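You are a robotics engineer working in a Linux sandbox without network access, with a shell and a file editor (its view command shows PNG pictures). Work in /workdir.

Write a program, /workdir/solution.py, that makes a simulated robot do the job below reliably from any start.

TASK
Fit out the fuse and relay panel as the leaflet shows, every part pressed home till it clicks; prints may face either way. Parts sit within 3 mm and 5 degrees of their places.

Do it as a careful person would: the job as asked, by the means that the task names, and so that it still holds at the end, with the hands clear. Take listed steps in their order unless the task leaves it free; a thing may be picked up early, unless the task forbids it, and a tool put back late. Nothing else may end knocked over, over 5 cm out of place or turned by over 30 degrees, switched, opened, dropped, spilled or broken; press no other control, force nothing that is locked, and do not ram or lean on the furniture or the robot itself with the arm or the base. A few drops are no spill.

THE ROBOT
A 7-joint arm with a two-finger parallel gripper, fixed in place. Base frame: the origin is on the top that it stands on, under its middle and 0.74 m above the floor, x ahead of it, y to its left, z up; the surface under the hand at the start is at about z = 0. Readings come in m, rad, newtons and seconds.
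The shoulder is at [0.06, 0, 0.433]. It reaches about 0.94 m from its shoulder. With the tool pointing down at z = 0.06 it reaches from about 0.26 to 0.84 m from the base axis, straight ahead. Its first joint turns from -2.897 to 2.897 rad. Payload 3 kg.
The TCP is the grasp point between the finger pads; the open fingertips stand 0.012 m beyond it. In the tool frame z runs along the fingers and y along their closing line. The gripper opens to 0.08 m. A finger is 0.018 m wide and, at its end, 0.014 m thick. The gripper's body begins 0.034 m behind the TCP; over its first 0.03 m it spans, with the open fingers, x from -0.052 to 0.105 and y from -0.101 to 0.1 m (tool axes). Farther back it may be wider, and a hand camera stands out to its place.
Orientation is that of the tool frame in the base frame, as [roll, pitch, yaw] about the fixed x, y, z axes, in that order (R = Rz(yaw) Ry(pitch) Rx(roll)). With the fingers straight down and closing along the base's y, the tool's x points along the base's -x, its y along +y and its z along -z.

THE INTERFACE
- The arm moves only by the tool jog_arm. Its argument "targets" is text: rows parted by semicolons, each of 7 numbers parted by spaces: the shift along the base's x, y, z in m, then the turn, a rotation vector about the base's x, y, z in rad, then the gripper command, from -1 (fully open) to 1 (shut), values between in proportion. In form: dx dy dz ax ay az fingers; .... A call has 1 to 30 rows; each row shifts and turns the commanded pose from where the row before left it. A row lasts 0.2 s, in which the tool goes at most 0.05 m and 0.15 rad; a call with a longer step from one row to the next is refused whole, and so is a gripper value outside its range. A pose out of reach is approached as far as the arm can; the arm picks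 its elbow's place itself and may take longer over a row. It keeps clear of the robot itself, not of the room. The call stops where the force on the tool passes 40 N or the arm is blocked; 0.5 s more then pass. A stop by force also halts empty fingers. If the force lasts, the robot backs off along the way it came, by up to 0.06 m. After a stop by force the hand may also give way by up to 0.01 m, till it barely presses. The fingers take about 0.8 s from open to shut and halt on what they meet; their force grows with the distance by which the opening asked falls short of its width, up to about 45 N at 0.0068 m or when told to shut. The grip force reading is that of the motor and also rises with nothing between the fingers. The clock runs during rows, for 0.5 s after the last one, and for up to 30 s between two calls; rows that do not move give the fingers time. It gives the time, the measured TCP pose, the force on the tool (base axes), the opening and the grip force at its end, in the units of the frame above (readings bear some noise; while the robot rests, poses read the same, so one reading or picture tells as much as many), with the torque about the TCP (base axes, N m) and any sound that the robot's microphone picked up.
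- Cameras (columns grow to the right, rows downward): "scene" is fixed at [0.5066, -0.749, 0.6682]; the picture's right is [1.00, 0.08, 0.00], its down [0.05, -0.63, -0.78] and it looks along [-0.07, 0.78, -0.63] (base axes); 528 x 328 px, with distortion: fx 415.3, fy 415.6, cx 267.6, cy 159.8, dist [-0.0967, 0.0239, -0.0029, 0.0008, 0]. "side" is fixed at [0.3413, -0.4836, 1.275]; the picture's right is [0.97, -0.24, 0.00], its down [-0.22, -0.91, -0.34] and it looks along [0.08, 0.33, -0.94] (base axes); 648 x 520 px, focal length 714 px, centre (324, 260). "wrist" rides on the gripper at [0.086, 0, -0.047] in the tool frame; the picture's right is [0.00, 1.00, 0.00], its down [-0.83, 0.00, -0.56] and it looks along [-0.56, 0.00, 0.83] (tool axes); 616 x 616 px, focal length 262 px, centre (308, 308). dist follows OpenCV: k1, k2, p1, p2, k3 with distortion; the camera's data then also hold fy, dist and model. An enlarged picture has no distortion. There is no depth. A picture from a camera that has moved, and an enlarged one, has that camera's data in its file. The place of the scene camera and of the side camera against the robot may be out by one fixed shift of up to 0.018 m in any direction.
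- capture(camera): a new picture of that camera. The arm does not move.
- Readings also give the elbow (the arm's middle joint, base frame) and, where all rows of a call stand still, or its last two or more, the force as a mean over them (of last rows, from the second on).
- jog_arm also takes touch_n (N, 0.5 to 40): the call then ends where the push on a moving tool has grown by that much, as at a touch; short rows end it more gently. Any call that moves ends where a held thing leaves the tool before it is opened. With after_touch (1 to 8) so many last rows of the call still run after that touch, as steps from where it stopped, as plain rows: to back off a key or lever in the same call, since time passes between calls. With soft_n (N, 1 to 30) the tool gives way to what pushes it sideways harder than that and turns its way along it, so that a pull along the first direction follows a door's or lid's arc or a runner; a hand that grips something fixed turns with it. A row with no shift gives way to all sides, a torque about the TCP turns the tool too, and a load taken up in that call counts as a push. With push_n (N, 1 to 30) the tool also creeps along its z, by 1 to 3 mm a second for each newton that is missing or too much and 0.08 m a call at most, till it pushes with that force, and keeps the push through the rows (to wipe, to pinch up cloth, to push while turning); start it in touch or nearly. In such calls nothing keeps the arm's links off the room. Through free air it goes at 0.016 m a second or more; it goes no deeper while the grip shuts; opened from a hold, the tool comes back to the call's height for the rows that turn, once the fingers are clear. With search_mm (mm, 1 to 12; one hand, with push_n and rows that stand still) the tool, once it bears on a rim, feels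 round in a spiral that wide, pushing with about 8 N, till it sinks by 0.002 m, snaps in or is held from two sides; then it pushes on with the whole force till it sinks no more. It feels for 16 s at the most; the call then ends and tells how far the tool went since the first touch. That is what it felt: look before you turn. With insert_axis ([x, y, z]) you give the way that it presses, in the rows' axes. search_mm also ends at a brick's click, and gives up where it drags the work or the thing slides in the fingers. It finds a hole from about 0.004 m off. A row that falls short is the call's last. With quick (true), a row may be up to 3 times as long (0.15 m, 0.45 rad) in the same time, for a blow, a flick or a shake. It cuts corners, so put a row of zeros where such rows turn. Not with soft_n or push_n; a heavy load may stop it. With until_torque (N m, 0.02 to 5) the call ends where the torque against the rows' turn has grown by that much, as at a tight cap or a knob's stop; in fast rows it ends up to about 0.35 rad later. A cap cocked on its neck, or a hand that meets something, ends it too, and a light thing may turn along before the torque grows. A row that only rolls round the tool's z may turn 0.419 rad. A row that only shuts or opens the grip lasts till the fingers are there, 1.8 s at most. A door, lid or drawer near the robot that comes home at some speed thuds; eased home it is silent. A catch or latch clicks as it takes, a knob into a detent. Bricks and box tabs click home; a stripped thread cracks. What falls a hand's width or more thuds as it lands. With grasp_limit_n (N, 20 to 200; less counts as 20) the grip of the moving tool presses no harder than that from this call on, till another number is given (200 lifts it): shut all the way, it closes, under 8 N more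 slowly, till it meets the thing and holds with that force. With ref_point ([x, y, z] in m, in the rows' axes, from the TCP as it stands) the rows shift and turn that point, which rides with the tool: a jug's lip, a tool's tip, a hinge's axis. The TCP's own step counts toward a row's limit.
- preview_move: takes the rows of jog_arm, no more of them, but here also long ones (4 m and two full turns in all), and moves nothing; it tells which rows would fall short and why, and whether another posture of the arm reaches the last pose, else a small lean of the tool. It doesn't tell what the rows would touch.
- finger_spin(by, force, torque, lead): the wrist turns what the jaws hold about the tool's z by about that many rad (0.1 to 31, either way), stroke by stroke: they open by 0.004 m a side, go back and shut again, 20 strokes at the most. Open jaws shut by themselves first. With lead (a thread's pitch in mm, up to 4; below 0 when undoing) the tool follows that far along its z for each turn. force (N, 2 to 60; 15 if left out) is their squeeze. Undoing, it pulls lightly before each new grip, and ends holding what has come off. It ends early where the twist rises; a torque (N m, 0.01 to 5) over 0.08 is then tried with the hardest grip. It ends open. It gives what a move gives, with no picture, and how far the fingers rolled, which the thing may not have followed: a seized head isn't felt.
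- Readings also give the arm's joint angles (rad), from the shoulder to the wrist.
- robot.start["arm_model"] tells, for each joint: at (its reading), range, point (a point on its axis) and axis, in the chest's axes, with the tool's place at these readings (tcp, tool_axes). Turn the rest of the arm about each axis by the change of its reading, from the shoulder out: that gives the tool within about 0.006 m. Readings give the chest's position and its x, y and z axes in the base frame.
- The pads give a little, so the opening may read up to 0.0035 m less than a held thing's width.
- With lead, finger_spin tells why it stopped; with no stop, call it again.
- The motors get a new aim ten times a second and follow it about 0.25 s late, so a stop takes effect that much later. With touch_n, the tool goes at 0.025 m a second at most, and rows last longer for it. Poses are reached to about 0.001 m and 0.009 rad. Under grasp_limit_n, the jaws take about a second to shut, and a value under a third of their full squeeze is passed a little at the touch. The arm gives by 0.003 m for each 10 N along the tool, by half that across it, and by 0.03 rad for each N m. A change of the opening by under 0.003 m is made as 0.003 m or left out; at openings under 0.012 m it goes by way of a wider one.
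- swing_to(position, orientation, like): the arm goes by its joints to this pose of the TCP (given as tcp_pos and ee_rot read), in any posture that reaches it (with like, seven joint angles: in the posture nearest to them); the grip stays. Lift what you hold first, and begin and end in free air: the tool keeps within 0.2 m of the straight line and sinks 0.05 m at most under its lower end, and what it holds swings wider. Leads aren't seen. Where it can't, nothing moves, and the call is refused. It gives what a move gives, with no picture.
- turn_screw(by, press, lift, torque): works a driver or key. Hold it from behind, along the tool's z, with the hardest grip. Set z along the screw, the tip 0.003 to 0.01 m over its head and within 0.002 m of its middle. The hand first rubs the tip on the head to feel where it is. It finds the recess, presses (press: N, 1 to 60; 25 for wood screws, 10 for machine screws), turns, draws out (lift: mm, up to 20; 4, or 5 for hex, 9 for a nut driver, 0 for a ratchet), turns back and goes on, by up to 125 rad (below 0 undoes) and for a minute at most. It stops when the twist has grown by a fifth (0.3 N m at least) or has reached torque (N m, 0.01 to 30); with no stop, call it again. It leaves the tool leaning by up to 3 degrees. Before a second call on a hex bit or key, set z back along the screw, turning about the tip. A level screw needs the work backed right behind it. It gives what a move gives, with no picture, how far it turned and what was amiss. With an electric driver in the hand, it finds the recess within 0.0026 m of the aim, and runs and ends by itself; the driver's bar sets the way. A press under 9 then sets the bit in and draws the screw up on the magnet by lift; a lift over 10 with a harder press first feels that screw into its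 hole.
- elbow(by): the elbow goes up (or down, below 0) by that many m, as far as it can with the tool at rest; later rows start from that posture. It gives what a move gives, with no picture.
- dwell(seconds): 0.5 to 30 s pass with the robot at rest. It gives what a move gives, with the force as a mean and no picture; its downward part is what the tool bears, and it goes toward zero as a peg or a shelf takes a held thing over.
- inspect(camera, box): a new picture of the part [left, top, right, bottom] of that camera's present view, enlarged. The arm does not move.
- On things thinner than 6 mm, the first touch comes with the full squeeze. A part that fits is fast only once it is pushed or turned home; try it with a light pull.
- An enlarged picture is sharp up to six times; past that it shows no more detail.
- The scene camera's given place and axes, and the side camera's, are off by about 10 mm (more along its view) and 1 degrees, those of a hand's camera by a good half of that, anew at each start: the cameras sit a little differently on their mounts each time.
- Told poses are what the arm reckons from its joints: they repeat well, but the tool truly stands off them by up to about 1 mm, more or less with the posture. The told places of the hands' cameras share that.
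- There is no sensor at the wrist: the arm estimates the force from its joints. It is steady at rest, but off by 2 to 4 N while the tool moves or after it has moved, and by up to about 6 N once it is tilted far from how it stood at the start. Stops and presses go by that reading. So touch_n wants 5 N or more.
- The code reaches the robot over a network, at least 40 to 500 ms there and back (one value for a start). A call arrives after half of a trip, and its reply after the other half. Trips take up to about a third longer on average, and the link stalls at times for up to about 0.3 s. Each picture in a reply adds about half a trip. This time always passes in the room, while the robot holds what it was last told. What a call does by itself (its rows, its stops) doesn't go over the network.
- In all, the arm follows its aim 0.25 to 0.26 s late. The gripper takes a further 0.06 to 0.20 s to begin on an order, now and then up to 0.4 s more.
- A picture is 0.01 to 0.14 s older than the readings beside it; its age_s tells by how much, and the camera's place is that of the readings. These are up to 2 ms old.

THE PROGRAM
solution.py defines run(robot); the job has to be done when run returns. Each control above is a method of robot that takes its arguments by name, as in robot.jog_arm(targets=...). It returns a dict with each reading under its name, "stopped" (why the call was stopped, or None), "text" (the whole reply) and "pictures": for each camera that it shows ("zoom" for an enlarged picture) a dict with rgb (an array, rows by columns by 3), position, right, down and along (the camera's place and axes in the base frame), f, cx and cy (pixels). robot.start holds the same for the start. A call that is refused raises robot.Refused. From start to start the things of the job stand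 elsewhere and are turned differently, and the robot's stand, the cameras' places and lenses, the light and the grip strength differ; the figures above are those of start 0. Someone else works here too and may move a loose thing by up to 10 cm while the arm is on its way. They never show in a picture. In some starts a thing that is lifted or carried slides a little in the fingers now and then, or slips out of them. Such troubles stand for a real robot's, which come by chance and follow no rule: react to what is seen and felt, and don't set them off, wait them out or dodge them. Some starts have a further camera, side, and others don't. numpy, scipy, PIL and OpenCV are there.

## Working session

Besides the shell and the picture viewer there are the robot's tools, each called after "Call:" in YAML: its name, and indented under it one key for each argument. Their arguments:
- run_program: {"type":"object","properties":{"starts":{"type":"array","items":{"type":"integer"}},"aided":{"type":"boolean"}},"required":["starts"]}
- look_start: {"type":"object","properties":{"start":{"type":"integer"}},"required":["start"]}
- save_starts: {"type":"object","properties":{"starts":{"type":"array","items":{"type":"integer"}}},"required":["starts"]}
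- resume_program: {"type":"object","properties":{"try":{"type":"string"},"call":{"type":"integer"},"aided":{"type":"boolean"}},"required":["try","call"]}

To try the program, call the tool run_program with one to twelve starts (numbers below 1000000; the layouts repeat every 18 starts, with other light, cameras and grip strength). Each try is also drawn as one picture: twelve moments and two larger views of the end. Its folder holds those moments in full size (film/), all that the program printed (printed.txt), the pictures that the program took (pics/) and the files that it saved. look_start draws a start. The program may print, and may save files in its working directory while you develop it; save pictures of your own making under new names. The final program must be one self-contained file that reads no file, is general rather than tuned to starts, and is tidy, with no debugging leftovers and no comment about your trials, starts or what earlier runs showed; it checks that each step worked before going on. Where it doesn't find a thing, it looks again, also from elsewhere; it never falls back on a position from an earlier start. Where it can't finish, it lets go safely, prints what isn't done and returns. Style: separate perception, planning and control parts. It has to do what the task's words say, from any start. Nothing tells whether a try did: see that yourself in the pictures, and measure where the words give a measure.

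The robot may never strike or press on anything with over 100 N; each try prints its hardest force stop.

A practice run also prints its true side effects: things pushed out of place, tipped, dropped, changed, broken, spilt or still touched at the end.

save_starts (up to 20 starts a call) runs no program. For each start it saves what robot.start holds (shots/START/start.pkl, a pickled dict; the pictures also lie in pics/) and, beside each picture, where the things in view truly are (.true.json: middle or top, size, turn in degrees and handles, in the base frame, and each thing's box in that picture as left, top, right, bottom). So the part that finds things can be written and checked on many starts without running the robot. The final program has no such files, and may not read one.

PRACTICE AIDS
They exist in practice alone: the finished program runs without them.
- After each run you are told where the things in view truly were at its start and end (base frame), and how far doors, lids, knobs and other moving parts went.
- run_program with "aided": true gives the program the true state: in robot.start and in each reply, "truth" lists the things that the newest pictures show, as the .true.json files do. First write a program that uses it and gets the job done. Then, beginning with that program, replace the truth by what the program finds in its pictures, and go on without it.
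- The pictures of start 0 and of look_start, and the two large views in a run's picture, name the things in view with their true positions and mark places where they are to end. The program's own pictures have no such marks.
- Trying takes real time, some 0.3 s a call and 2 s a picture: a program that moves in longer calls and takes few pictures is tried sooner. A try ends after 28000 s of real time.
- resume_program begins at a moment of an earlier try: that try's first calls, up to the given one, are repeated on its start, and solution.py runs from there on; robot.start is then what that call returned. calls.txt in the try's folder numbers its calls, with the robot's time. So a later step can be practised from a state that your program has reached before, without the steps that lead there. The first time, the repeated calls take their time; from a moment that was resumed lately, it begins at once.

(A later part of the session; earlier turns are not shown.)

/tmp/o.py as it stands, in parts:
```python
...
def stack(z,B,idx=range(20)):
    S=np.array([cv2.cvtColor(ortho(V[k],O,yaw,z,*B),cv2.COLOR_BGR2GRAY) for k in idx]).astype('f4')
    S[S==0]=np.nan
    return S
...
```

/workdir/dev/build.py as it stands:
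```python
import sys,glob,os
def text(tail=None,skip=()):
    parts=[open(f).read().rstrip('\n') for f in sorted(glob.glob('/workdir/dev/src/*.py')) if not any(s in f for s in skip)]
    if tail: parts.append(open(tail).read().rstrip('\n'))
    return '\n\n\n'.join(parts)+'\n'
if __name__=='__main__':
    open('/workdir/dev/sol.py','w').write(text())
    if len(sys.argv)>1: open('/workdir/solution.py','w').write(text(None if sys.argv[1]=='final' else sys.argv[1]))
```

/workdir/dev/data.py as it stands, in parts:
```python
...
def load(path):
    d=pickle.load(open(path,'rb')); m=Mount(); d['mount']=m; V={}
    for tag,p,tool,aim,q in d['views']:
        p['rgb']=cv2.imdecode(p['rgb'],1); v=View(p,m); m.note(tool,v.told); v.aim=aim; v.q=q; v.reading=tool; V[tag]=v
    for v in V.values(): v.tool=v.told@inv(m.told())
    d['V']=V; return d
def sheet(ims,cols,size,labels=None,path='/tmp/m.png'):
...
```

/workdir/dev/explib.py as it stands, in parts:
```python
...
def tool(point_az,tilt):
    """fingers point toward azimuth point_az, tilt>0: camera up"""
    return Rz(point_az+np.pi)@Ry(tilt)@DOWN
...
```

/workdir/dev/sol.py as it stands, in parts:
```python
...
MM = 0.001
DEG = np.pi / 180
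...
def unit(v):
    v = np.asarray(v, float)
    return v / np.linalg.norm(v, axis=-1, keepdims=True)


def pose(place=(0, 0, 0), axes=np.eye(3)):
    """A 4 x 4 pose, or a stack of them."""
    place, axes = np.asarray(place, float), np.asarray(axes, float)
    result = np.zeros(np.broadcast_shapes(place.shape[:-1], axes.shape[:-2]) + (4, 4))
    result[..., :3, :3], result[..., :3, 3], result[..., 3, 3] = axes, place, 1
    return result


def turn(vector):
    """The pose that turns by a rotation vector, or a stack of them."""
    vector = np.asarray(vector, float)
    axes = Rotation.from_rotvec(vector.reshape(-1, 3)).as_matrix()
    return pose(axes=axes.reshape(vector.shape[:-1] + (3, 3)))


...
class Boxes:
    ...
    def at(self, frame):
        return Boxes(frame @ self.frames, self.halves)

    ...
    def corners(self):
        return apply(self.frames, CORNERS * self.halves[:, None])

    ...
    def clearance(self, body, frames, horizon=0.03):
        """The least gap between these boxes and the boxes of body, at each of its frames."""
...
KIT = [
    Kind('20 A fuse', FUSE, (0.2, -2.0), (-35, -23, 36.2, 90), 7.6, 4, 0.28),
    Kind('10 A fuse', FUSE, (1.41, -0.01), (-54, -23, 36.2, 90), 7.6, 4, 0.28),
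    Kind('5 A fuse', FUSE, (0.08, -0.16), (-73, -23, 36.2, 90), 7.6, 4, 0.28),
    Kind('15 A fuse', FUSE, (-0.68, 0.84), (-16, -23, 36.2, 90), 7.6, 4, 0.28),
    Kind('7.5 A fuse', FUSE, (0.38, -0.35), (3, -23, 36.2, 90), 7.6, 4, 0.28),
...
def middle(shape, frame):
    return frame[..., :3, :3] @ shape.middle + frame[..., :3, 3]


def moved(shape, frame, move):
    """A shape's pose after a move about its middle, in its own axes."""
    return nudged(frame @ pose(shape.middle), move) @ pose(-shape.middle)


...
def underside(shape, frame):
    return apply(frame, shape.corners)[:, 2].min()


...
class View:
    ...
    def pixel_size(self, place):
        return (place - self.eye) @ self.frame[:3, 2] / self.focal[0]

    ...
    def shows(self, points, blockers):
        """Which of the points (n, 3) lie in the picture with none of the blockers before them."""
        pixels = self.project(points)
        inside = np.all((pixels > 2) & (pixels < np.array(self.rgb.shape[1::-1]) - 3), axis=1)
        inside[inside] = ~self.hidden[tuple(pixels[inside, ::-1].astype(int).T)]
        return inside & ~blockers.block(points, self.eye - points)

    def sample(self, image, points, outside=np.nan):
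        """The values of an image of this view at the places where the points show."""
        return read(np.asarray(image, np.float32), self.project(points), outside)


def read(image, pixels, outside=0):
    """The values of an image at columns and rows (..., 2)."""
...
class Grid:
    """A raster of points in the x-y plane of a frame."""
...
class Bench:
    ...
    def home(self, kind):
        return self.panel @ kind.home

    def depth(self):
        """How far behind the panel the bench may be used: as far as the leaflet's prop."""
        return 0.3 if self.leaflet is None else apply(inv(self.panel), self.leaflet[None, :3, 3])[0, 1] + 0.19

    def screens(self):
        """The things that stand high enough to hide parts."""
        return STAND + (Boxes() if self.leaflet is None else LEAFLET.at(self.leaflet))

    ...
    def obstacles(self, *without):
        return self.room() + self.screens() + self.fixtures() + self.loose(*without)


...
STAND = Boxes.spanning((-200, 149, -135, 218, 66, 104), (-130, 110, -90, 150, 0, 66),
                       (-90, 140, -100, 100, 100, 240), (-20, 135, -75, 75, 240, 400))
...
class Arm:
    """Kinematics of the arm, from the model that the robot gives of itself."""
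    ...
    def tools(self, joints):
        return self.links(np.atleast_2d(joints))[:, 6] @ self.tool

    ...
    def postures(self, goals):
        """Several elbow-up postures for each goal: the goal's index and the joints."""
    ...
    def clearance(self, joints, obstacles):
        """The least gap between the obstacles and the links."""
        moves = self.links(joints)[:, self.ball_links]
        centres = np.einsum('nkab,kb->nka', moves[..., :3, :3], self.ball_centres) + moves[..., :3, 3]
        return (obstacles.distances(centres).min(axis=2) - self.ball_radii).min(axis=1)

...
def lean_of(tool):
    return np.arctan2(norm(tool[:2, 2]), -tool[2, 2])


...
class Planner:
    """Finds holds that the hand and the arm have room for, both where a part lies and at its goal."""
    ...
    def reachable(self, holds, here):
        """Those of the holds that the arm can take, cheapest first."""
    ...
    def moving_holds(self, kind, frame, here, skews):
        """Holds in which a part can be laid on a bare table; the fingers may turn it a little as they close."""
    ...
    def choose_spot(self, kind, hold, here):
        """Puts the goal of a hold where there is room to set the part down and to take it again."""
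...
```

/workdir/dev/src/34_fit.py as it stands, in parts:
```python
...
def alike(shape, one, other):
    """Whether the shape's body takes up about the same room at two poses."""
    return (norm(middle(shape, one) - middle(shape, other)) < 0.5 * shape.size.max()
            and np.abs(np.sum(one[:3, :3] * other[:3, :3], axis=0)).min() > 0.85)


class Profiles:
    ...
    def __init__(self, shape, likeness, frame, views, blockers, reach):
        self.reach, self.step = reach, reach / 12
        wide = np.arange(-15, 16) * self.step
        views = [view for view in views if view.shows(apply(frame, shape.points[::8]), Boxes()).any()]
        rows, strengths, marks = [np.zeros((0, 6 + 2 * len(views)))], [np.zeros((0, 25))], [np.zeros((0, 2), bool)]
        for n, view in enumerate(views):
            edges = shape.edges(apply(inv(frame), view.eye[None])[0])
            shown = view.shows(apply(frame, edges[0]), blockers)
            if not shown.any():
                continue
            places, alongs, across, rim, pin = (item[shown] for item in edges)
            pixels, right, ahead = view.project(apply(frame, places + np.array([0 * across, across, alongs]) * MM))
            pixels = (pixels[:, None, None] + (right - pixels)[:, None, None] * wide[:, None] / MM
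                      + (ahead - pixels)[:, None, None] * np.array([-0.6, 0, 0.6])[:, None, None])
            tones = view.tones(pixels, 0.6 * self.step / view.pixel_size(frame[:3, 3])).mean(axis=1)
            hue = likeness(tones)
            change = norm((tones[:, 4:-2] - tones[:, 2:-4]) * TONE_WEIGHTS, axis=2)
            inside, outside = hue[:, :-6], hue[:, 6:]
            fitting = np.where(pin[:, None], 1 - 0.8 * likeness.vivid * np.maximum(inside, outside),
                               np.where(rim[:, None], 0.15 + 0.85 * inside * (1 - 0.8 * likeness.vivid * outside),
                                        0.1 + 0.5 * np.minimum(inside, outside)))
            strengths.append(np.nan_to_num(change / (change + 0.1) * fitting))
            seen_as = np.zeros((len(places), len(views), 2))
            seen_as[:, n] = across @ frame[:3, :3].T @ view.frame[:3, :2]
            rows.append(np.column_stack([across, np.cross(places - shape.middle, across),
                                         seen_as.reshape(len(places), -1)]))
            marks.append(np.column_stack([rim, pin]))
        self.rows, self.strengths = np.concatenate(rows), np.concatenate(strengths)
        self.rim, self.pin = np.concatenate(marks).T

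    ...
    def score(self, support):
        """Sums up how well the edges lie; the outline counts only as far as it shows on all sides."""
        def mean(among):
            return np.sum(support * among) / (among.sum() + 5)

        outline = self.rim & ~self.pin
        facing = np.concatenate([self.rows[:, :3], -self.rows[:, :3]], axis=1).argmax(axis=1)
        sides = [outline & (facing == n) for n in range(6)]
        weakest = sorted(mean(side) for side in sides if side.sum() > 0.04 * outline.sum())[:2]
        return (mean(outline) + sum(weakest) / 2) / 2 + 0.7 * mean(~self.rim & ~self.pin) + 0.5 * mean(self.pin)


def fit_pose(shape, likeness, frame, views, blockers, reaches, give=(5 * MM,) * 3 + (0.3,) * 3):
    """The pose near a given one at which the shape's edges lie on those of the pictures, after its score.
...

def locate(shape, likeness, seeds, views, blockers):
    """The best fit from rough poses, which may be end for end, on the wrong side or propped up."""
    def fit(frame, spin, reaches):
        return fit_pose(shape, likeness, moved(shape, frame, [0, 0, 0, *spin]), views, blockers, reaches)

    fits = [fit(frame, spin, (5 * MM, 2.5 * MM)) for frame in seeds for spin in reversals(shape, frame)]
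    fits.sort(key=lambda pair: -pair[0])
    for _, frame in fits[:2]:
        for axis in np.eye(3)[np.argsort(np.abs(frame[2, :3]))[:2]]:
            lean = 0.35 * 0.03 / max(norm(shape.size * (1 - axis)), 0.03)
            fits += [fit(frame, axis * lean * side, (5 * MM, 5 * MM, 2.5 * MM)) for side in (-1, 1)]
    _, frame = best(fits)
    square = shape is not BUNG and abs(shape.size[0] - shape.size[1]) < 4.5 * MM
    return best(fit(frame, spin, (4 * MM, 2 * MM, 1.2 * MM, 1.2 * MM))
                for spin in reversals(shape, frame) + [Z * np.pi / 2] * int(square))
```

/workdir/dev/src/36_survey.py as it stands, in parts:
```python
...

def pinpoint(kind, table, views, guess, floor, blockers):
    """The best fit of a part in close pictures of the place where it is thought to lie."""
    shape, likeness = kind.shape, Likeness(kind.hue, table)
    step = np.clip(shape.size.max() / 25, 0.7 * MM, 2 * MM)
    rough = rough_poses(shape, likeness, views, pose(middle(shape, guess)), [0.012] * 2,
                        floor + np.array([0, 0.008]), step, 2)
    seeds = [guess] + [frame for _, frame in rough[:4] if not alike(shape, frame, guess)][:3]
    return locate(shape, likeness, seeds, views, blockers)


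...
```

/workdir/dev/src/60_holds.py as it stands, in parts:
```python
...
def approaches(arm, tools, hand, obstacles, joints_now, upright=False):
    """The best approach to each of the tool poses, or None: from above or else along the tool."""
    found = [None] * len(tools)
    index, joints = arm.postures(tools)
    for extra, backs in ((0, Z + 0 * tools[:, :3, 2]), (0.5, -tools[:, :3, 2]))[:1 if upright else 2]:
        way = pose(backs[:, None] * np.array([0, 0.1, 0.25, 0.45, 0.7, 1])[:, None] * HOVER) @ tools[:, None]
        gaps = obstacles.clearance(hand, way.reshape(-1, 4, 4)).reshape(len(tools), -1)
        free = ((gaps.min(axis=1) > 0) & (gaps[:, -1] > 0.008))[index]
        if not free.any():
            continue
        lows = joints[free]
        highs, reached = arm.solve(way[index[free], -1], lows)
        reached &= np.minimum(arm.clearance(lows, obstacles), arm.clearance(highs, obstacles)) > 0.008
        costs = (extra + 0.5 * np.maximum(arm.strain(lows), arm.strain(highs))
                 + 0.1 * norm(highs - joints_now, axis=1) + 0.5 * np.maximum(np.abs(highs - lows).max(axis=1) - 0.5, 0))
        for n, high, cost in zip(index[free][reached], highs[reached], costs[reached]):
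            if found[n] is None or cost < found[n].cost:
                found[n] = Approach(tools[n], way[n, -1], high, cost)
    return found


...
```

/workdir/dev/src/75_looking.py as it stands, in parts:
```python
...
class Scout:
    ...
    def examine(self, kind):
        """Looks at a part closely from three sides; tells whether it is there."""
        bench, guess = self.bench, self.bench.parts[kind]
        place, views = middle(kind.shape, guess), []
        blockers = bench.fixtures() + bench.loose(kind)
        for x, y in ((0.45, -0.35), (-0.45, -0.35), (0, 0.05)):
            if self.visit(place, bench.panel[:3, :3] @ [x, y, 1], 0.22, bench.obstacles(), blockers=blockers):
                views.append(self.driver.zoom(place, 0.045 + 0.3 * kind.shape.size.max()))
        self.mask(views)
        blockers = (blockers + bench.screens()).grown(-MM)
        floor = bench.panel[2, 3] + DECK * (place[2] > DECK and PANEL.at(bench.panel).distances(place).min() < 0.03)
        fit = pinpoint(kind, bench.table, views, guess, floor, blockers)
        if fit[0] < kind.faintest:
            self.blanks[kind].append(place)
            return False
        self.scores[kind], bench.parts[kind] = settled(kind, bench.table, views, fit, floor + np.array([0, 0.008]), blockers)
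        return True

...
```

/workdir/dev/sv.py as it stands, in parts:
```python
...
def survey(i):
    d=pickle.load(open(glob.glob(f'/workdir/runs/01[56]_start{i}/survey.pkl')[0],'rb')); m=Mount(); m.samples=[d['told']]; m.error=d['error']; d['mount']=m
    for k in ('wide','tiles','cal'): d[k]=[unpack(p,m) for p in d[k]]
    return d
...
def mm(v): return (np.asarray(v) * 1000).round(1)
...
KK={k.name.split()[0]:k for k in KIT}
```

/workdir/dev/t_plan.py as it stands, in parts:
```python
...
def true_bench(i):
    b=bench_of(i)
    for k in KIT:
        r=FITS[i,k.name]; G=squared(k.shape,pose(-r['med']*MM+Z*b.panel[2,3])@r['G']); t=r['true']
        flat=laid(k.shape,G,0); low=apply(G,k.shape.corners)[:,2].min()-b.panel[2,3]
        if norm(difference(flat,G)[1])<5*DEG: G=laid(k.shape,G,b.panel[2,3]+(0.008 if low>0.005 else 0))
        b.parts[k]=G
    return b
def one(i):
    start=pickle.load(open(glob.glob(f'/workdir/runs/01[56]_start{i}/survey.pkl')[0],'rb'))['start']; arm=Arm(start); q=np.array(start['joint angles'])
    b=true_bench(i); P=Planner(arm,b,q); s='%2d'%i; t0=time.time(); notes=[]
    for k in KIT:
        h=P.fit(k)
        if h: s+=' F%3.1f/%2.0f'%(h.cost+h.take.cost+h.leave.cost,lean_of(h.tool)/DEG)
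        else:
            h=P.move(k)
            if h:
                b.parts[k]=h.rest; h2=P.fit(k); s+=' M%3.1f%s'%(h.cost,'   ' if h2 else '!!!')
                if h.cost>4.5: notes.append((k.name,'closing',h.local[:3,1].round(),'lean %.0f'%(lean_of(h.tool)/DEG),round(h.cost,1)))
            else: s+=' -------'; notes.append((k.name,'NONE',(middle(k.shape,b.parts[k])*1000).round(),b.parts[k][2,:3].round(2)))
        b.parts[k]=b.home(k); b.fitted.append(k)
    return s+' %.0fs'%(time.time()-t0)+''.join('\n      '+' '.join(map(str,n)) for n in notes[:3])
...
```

View /tmp/m.png

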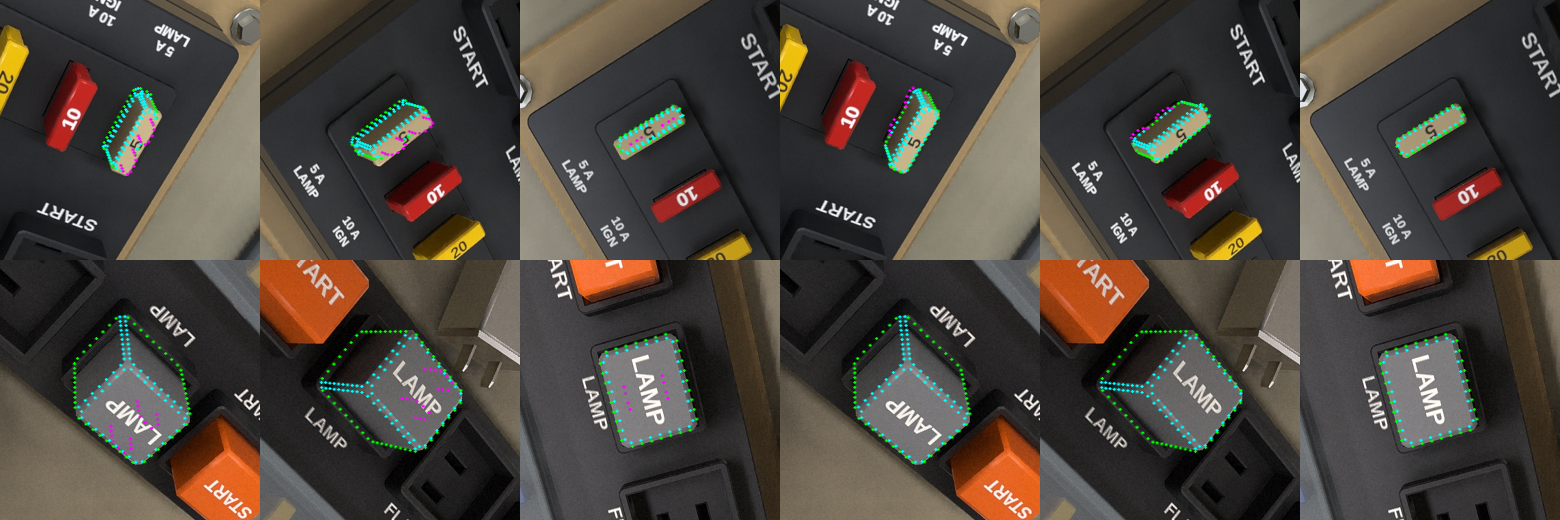

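```bash
cd /workdir; python3 - <<'EOF'
def sub(path, *pairs):
    p='/workdir/dev/'+path; s=open(p).read()
    for a,b in pairs:
        assert s.count(a)==1,(path,a,s.count(a))
        s=s.replace(a,b)
    open(p,'w').write(s)
open('/workdir/dev/ed.py','w').write('''def sub(path, *pairs):
    p='/workdir/dev/'+path; s=open(p).read()
    for a,b in pairs:
        assert s.count(a)==1,(path,a,s.count(a))
        s=s.replace(a,b)
    open(p,'w').write(s)
''')
sub('src/34_fit.py',
 ("        self.reach, self.step = reach, reach / 12\n","        self.reach, self.step, self.pinned = reach, reach / 12, shape.on_pin.any()\n"),
 ('''        """Sums up how well the edges lie; the outline counts only as far as it shows on all sides."""
        def mean(among):
            return np.sum(support * among) / (among.sum() + 5)
''','''        """Sums up how well the edges lie.

        The outline counts only as far as it shows on all sides; pins that are out of sight count as middling.
        """
        def mean(among, unseen=0.0):
            return (np.sum(support * among) + 5 * unseen) / (among.sum() + 5)
'''),
 ("        return (mean(outline) + sum(weakest) / 2) / 2 + 0.7 * mean(~self.rim & ~self.pin) + 0.5 * mean(self.pin)\n",
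  "        return ((mean(outline) + sum(weakest) / 2) / 2 + 0.7 * mean(~self.rim & ~self.pin)\n                + 0.5 * mean(self.pin, 0.5 * self.pinned * mean(outline)))\n"),
 ('''def locate(shape, likeness, seeds, views, blockers):
    """The best fit from rough poses, which may be end for end, on the wrong side or propped up."""
    def fit(frame, spin, reaches):
        return fit_pose(shape, likeness, moved(shape, frame, [0, 0, 0, *spin]), views, blockers, reaches)
''','''def locate(shape, likeness, seeds, views, blockers, ground):
    """The best fit over the ground from rough poses, which may be end for end, on the wrong side or propped up."""
    def fit(frame, spin, reaches):
        score, frame = fit_pose(shape, likeness, moved(shape, frame, [0, 0, 0, *spin]), views, blockers, reaches)
        sunk = max(ground - underside(shape, frame) - 3 * MM, 0)
        return score / (1 + (sunk / (5 * MM)) ** 2), frame
'''))
sub('src/36_survey.py',
 ("def pinpoint(kind, table, views, guess, floor, blockers):","def pinpoint(kind, table, views, guess, ground, floor, blockers):"),
 ('''    seeds = [guess] + [frame for _, frame in rough[:4] if not alike(shape, frame, guess)][:3]
    return locate(shape, likeness, seeds, views, blockers)''','''    return locate(shape, likeness, [guess] + [frame for _, frame in rough[:3]], views, blockers, ground)'''),
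 ("pose(middle(shape, guess)), [0.012] * 2","pose(middle(shape, guess)), [0.016] * 2"))
sub('src/75_looking.py',("pinpoint(kind, bench.table, views, guess, floor, blockers)","pinpoint(kind, bench.table, views, guess, bench.panel[2, 3], floor, blockers)"))
sub('src/60_holds.py',
 ('''    """The best approach to each of the tool poses, or None: from above or else along the tool."""
    found = [None] * len(tools)
    index, joints = arm.postures(tools)
    for extra, backs in ((0, Z + 0 * tools[:, :3, 2]), (0.5, -tools[:, :3, 2]))[:1 if upright else 2]:''',
 '''    """The best approach to each of the tool poses, or None: from above between the fingers, or else along them."""
    found = [None] * len(tools)
    index, joints = arm.postures(tools)
    above = unit(Z - tools[:, :3, 1] * tools[:, 2:3, 1])
    for extra, backs in ((0, above), (0.5, -tools[:, :3, 2]))[:1 if upright else 2]:'''))
EOF
python3 dev/build.py; OMP_NUM_THREADS=1 python3 dev/t_plan.py
```

```text
 0 M1.7    F4.6/47 M3.8    M4.0    M1.7    F4.6/52 F1.5/ 0 M1.2    M0.9    M0.9    M0.9    F3.2/44 F2.8/52 7s
 1 ------- F4.6/44 M1.7    F3.8/52 M3.9    F3.8/52 F1.2/ 0 M0.9    M3.3    M0.7    M0.7    M4.2    M1.9    8s
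      20 A fuse NONE [126. 296.  10.] [0.   1.   0.04]
 2 ------- M2.2    M1.7    F4.2/52 F4.4/44 F4.9/44 F2.0/10 M1.1    M1.1    M1.3    M1.0    M2.6    M2.0    9s
      20 A fuse NONE [534. 239.   3.] [0.   1.   0.04]
 3 M1.7    M6.2    M1.7    M3.9    M2.8    M1.7    F0.9/ 0 M0.8    M0.7    M1.4    F1.9/47 F3.0/44 M3.4    8s
      10 A fuse closing [-0. -0. -1.] lean 0 6.2
 4 M1.7    M1.7    F3.8/47 ------- M2.6    M1.7    M3.1    M1.5    M1.2    M3.6    M0.8    M0.9    M2.9    10s
      15 A fuse NONE [882. 105.   2.] [0.   1.   0.04]
 5 M2.6    M1.7    M1.7    M3.9    M2.9    ------- F1.7/30 M2.3    M1.0    F1.4/44 M0.7    M2.1    M1.8    8s
      30 A fuse NONE [156. 121.   2.] [0.   1.   0.04]
 6 M1.7    M3.9    F4.3/47 M3.6    M5.0    F3.7/52 ------- F1.7/44 M1.6    F1.3/52 M1.1    F3.1/44 F2.6/52 10s
      7.5 A fuse closing [-1. -0. -0.] lean 10 5.0
      fuse cover NONE [578.   4.  14.] [0.03 0.11 0.99]
 7 ------- F4.8/52 M4.4    F3.5/52 M3.4    M1.7    M3.8    M1.2    M0.7    M3.0    M0.7    M6.0    M5.1    12s
      20 A fuse NONE [150. 225.   3.] [0.   1.   0.04]
      diode block closing [0. 0. 1.] lean 42 6.0
      test port bung closing [0. 0. 1.] lean 30 5.1
 8 M1.7    M1.7    M3.9    M1.7    M2.6    M1.7    F1.3/15 M1.1    M2.6    M1.3    M4.0    M2.0    M3.3    9s
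 9 M1.7    M1.7    F4.1/44 F3.4/52 M2.6    M4.7    F1.7/15 M1.4    M3.4    M1.0    M1.0    M1.5    M1.8    9s
      30 A fuse closing [-1. -0. -0.] lean 15 4.7
10 M3.8    F4.3/44 M5.0    M1.7    F3.5/52 M4.7    F0.9/ 0 M0.8    M1.8    M1.8    M1.0    M1.3    M2.1    9s
      5 A fuse closing [0. 0. 1.] lean 0 5.0
      30 A fuse closing [0. 0. 1.] lean 30 4.7
11 M3.9    M1.7    M1.7    M2.2    M1.7    M1.7    F1.0/ 7 M2.1    F4.7/44 M3.5    F1.8/44 F3.1/44 M1.8    7s
12 M1.7    F5.0/44 M1.7    M1.7    M1.7    M4.1    F2.2/45 M0.7    M0.9    M0.7    M0.7    M3.7    M1.8    11s
13 F4.2/47 M1.7    F4.8/47 M2.6    F5.7/44 M2.6    F2.5/15 M4.1    M0.8    M0.7    M0.8    M2.0    M1.8    8s
14 M1.7    M5.2    M1.7    M3.9    M1.7    M1.7    F1.7/15 M1.2    M1.2    M0.7    F1.9/52 M0.9    F2.7/52 9s
      10 A fuse closing [1. 0. 0.] lean 52 5.2
15 F3.6/47 ------- M4.1    M1.7    F4.5/52 M1.7    F1.4/ 0 M1.0    M0.7    M1.3    M1.3    F3.0/52 M1.8    10s
      10 A fuse NONE [788. 368.   2.] [-0.    1.    0.04]
16 M1.7    M1.7    M2.6    M1.9    M4.8    M1.9    F1.0/ 0 M3.6    M1.9    M2.7    M0.9    M0.9    M1.8    11s
      7.5 A fuse closing [0. 0. 1.] lean 0 4.8
17 M1.7    M3.9    M1.7    M3.3    M1.7    ------- F1.3/15 M1.1    M0.7    F1.3/52 F1.8/50 M1.3    M1.8    10s
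      30 A fuse NONE [-22. 258.   2.] [-0.    1.    0.04]
```

```bash
cd /workdir; cat > /tmp/a.py <<'EOF'
import sys; sys.path.insert(0,'/workdir/dev')
from t_plan import *
ims=[];lab=[]
for i,k in ((1,'20'),(2,'20'),(4,'15'),(5,'30'),(6,'fuse'),(7,'20'),(15,'10'),(17,'30')):
    k=KK[k]; b=true_bench(i); d=survey(i); F=b.parts[k]; c=middle(k.shape,F)
    V=[v for v in d['tiles']+d['wide'] if v.shows(c[None],b.screens()).all()]
    half=0.12
    # top-down sketch
    S=380; im=np.full((S,S,3),200,np.uint8); px=lambda p:np.stack([S/2-(p[...,1]-c[1])/half*S/2,S/2-(p[...,0]-c[0])/half*S/2],-1)
    def draw(B,col):
        for cs in B.corners(): cv2.polylines(im,[cv2.convexHull((px(cs)*16).astype(np.int32))],True,col,1,cv2.LINE_AA,4)
    g=Grid(pose((c[0],c[1],c[2]))@turn(Z*-np.pi/2),half,half,2*half/(S-1)); 
    acc=np.full(g.points.shape,np.nan)
    for v in sorted(V,key=lambda v:(v.pixel_size(c)>0.0012,norm((v.eye-c)[:2]))):
        s=v.sample(v.rgb,g.points); acc=np.where(np.isnan(acc),s,acc)
    im=np.ascontiguousarray(np.nan_to_num(acc)[::-1][:S,:S].astype(np.uint8))
    draw(STAND,(255,0,0)); draw(b.screens()[len(STAND):],(255,0,255)); draw(k.shape.solid.at(F),(0,255,0))
    ims.append(im); lab.append('%d %s %s'%(i,k.name,(c*1000).round()))
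sheet(ims,4,380,lab)
EOF
OMP_NUM_THREADS=1 python3 /tmp/a.py
```

```text
(no output)
```

View /tmp/m.png

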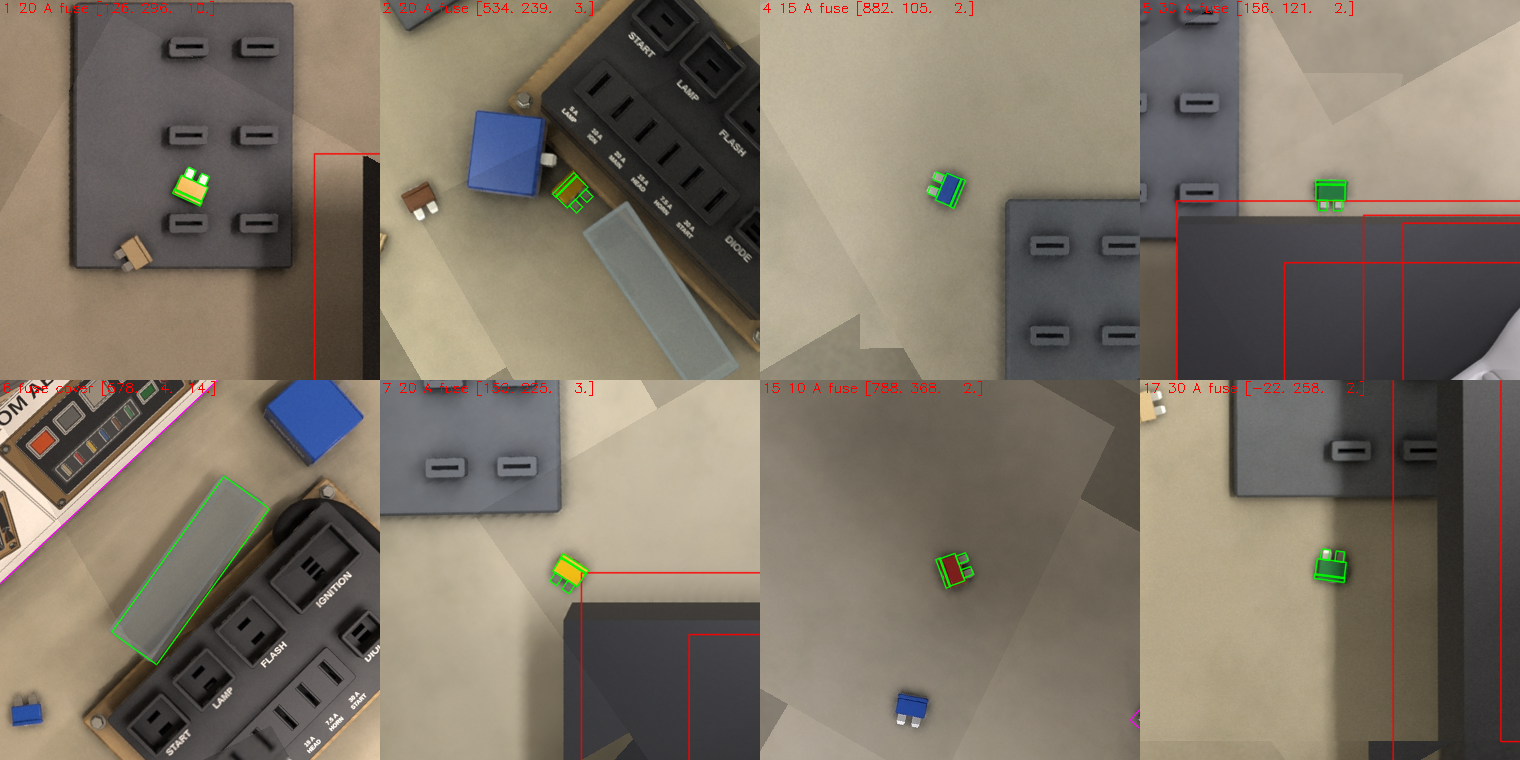

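```bash
cd /workdir; cat > dev/hard.py <<'EOF'
import sys; sys.path.insert(0,'/workdir/dev')
from t_plan import *
HARD=((1,'20'),(2,'20'),(4,'15'),(5,'30'),(6,'fuse'),(7,'20'),(15,'10'),(17,'30'))
def case(i,k):
    start=pickle.load(open(glob.glob(f'/workdir/runs/01[56]_start{i}/survey.pkl')[0],'rb'))['start']; arm=Arm(start); q=np.array(start['joint angles'])
    k=KK[k]; b=true_bench(i)
    for o in KIT[:KIT.index(k)]: b.parts[o]=b.home(o); b.fitted.append(o)
    return k,b,arm,q
EOF
cat > /tmp/a.py <<'EOF'
import sys; sys.path.insert(0,'/workdir/dev')
from hard import *
for i,k in HARD:
    k,b,arm,q=case(i,k); P=Planner(arm,b,q); here=b.obstacles(k); F=b.parts[k]
    if i==1: print(arm.low,arm.high,arm.points.round(3))
    print('case',i,k.name,'in panel',mm(middle(k.shape,inv(b.panel)@F)),'depth',round(b.depth(),3))
    for skews in ((0,),(-15,15),(-30,30),(-45,45)):
        H=P.moving_holds(k,F,here,skews)
        if not H: print('  ',skews,'no holds'); continue
        T=np.array([h.tool for h in H]); idx,J=arm.postures(T)
        cl=arm.clearance(J,here) if len(J) else np.array([-1.])
        R=P.reachable(H,here)
        print('  ',skews,len(H),'ik',len(set(idx)),'best link gap %.0f'%(cl.max()*1000),'reach',len(R),'leans',sorted({round(lean_of(H[n].tool)/DEG) for n in idx[cl>0]}) if len(J) else '', [P.choose_spot(k,h,here) for h in R[:2]])
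EOF
OMP_NUM_THREADS=1 python3 /tmp/a.py
```

```text
[-2.862 -1.728 -2.862  0.105 -2.862 -0.576 -3.648] [2.862 1.728 2.862 3.037 2.862 3.124 2.077] [[0.06  0.    0.433]
 [0.06  0.    0.433]
 [0.068 0.058 0.744]
 [0.082 0.138 0.729]
 [0.128 0.421 0.461]
 [0.128 0.421 0.461]
 [0.143 0.508 0.354]]
case 1 20 A fuse in panel [-274.4  -32.9   10.3] depth 0.38
   (0,) no holds
   (-15, 15) no holds
   (-30, 30) no holds
   (-45, 45) 1 ik 1 best link gap 49 reach 1 leans [42] [True]
case 2 20 A fuse in panel [-46.4 -71.3   2.3] depth 0.383
   (0,) no holds
   (-15, 15) no holds
   (-30, 30) no holds
   (-45, 45) no holds
case 4 15 A fuse in panel [-331.7 -134.2    2.3] depth 0.355
   (0,) 13 ik 0 best link gap -1000 reach 0 leans  []
   (-15, 15) 26 ik 0 best link gap -1000 reach 0 leans  []
   (-30, 30) 27 ik 0 best link gap -1000 reach 0 leans  []
   (-45, 45) 29 ik 2 best link gap 59 reach 2 leans [30, 42] [True, True]
case 5 30 A fuse in panel [-294.4 -157.8    2.3] depth 0.329
   (0,) no holds
   (-15, 15) no holds
   (-30, 30) no holds
   (-45, 45) no holds
case 6 fuse cover in panel [ 6.6 80.8 14.2] depth 0.352
   (0,) no holds
   (-15, 15) no holds
   (-30, 30) no holds
   (-45, 45) no holds
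case 7 20 A fuse in panel [-349.6 -105.     2.3] depth 0.381
   (0,) no holds
   (-15, 15) no holds
   (-30, 30) no holds
   (-45, 45) no holds
case 15 10 A fuse in panel [-268.6  166.3    2.3] depth 0.382
   (0,) 16 ik 0 best link gap -1000 reach 0 leans  []
   (-15, 15) 32 ik 0 best link gap -1000 reach 0 leans  []
   (-30, 30) 32 ik 2 best link gap -34 reach 0 leans [] []
   (-45, 45) 32 ik 8 best link gap 57 reach 6 leans [30, 42, 52] [True, True]
case 17 30 A fuse in panel [-371.7  -20.4    2.3] depth 0.372
   (0,) no holds
   (-15, 15) no holds
   (-30, 30) no holds
   (-45, 45) no holds
```

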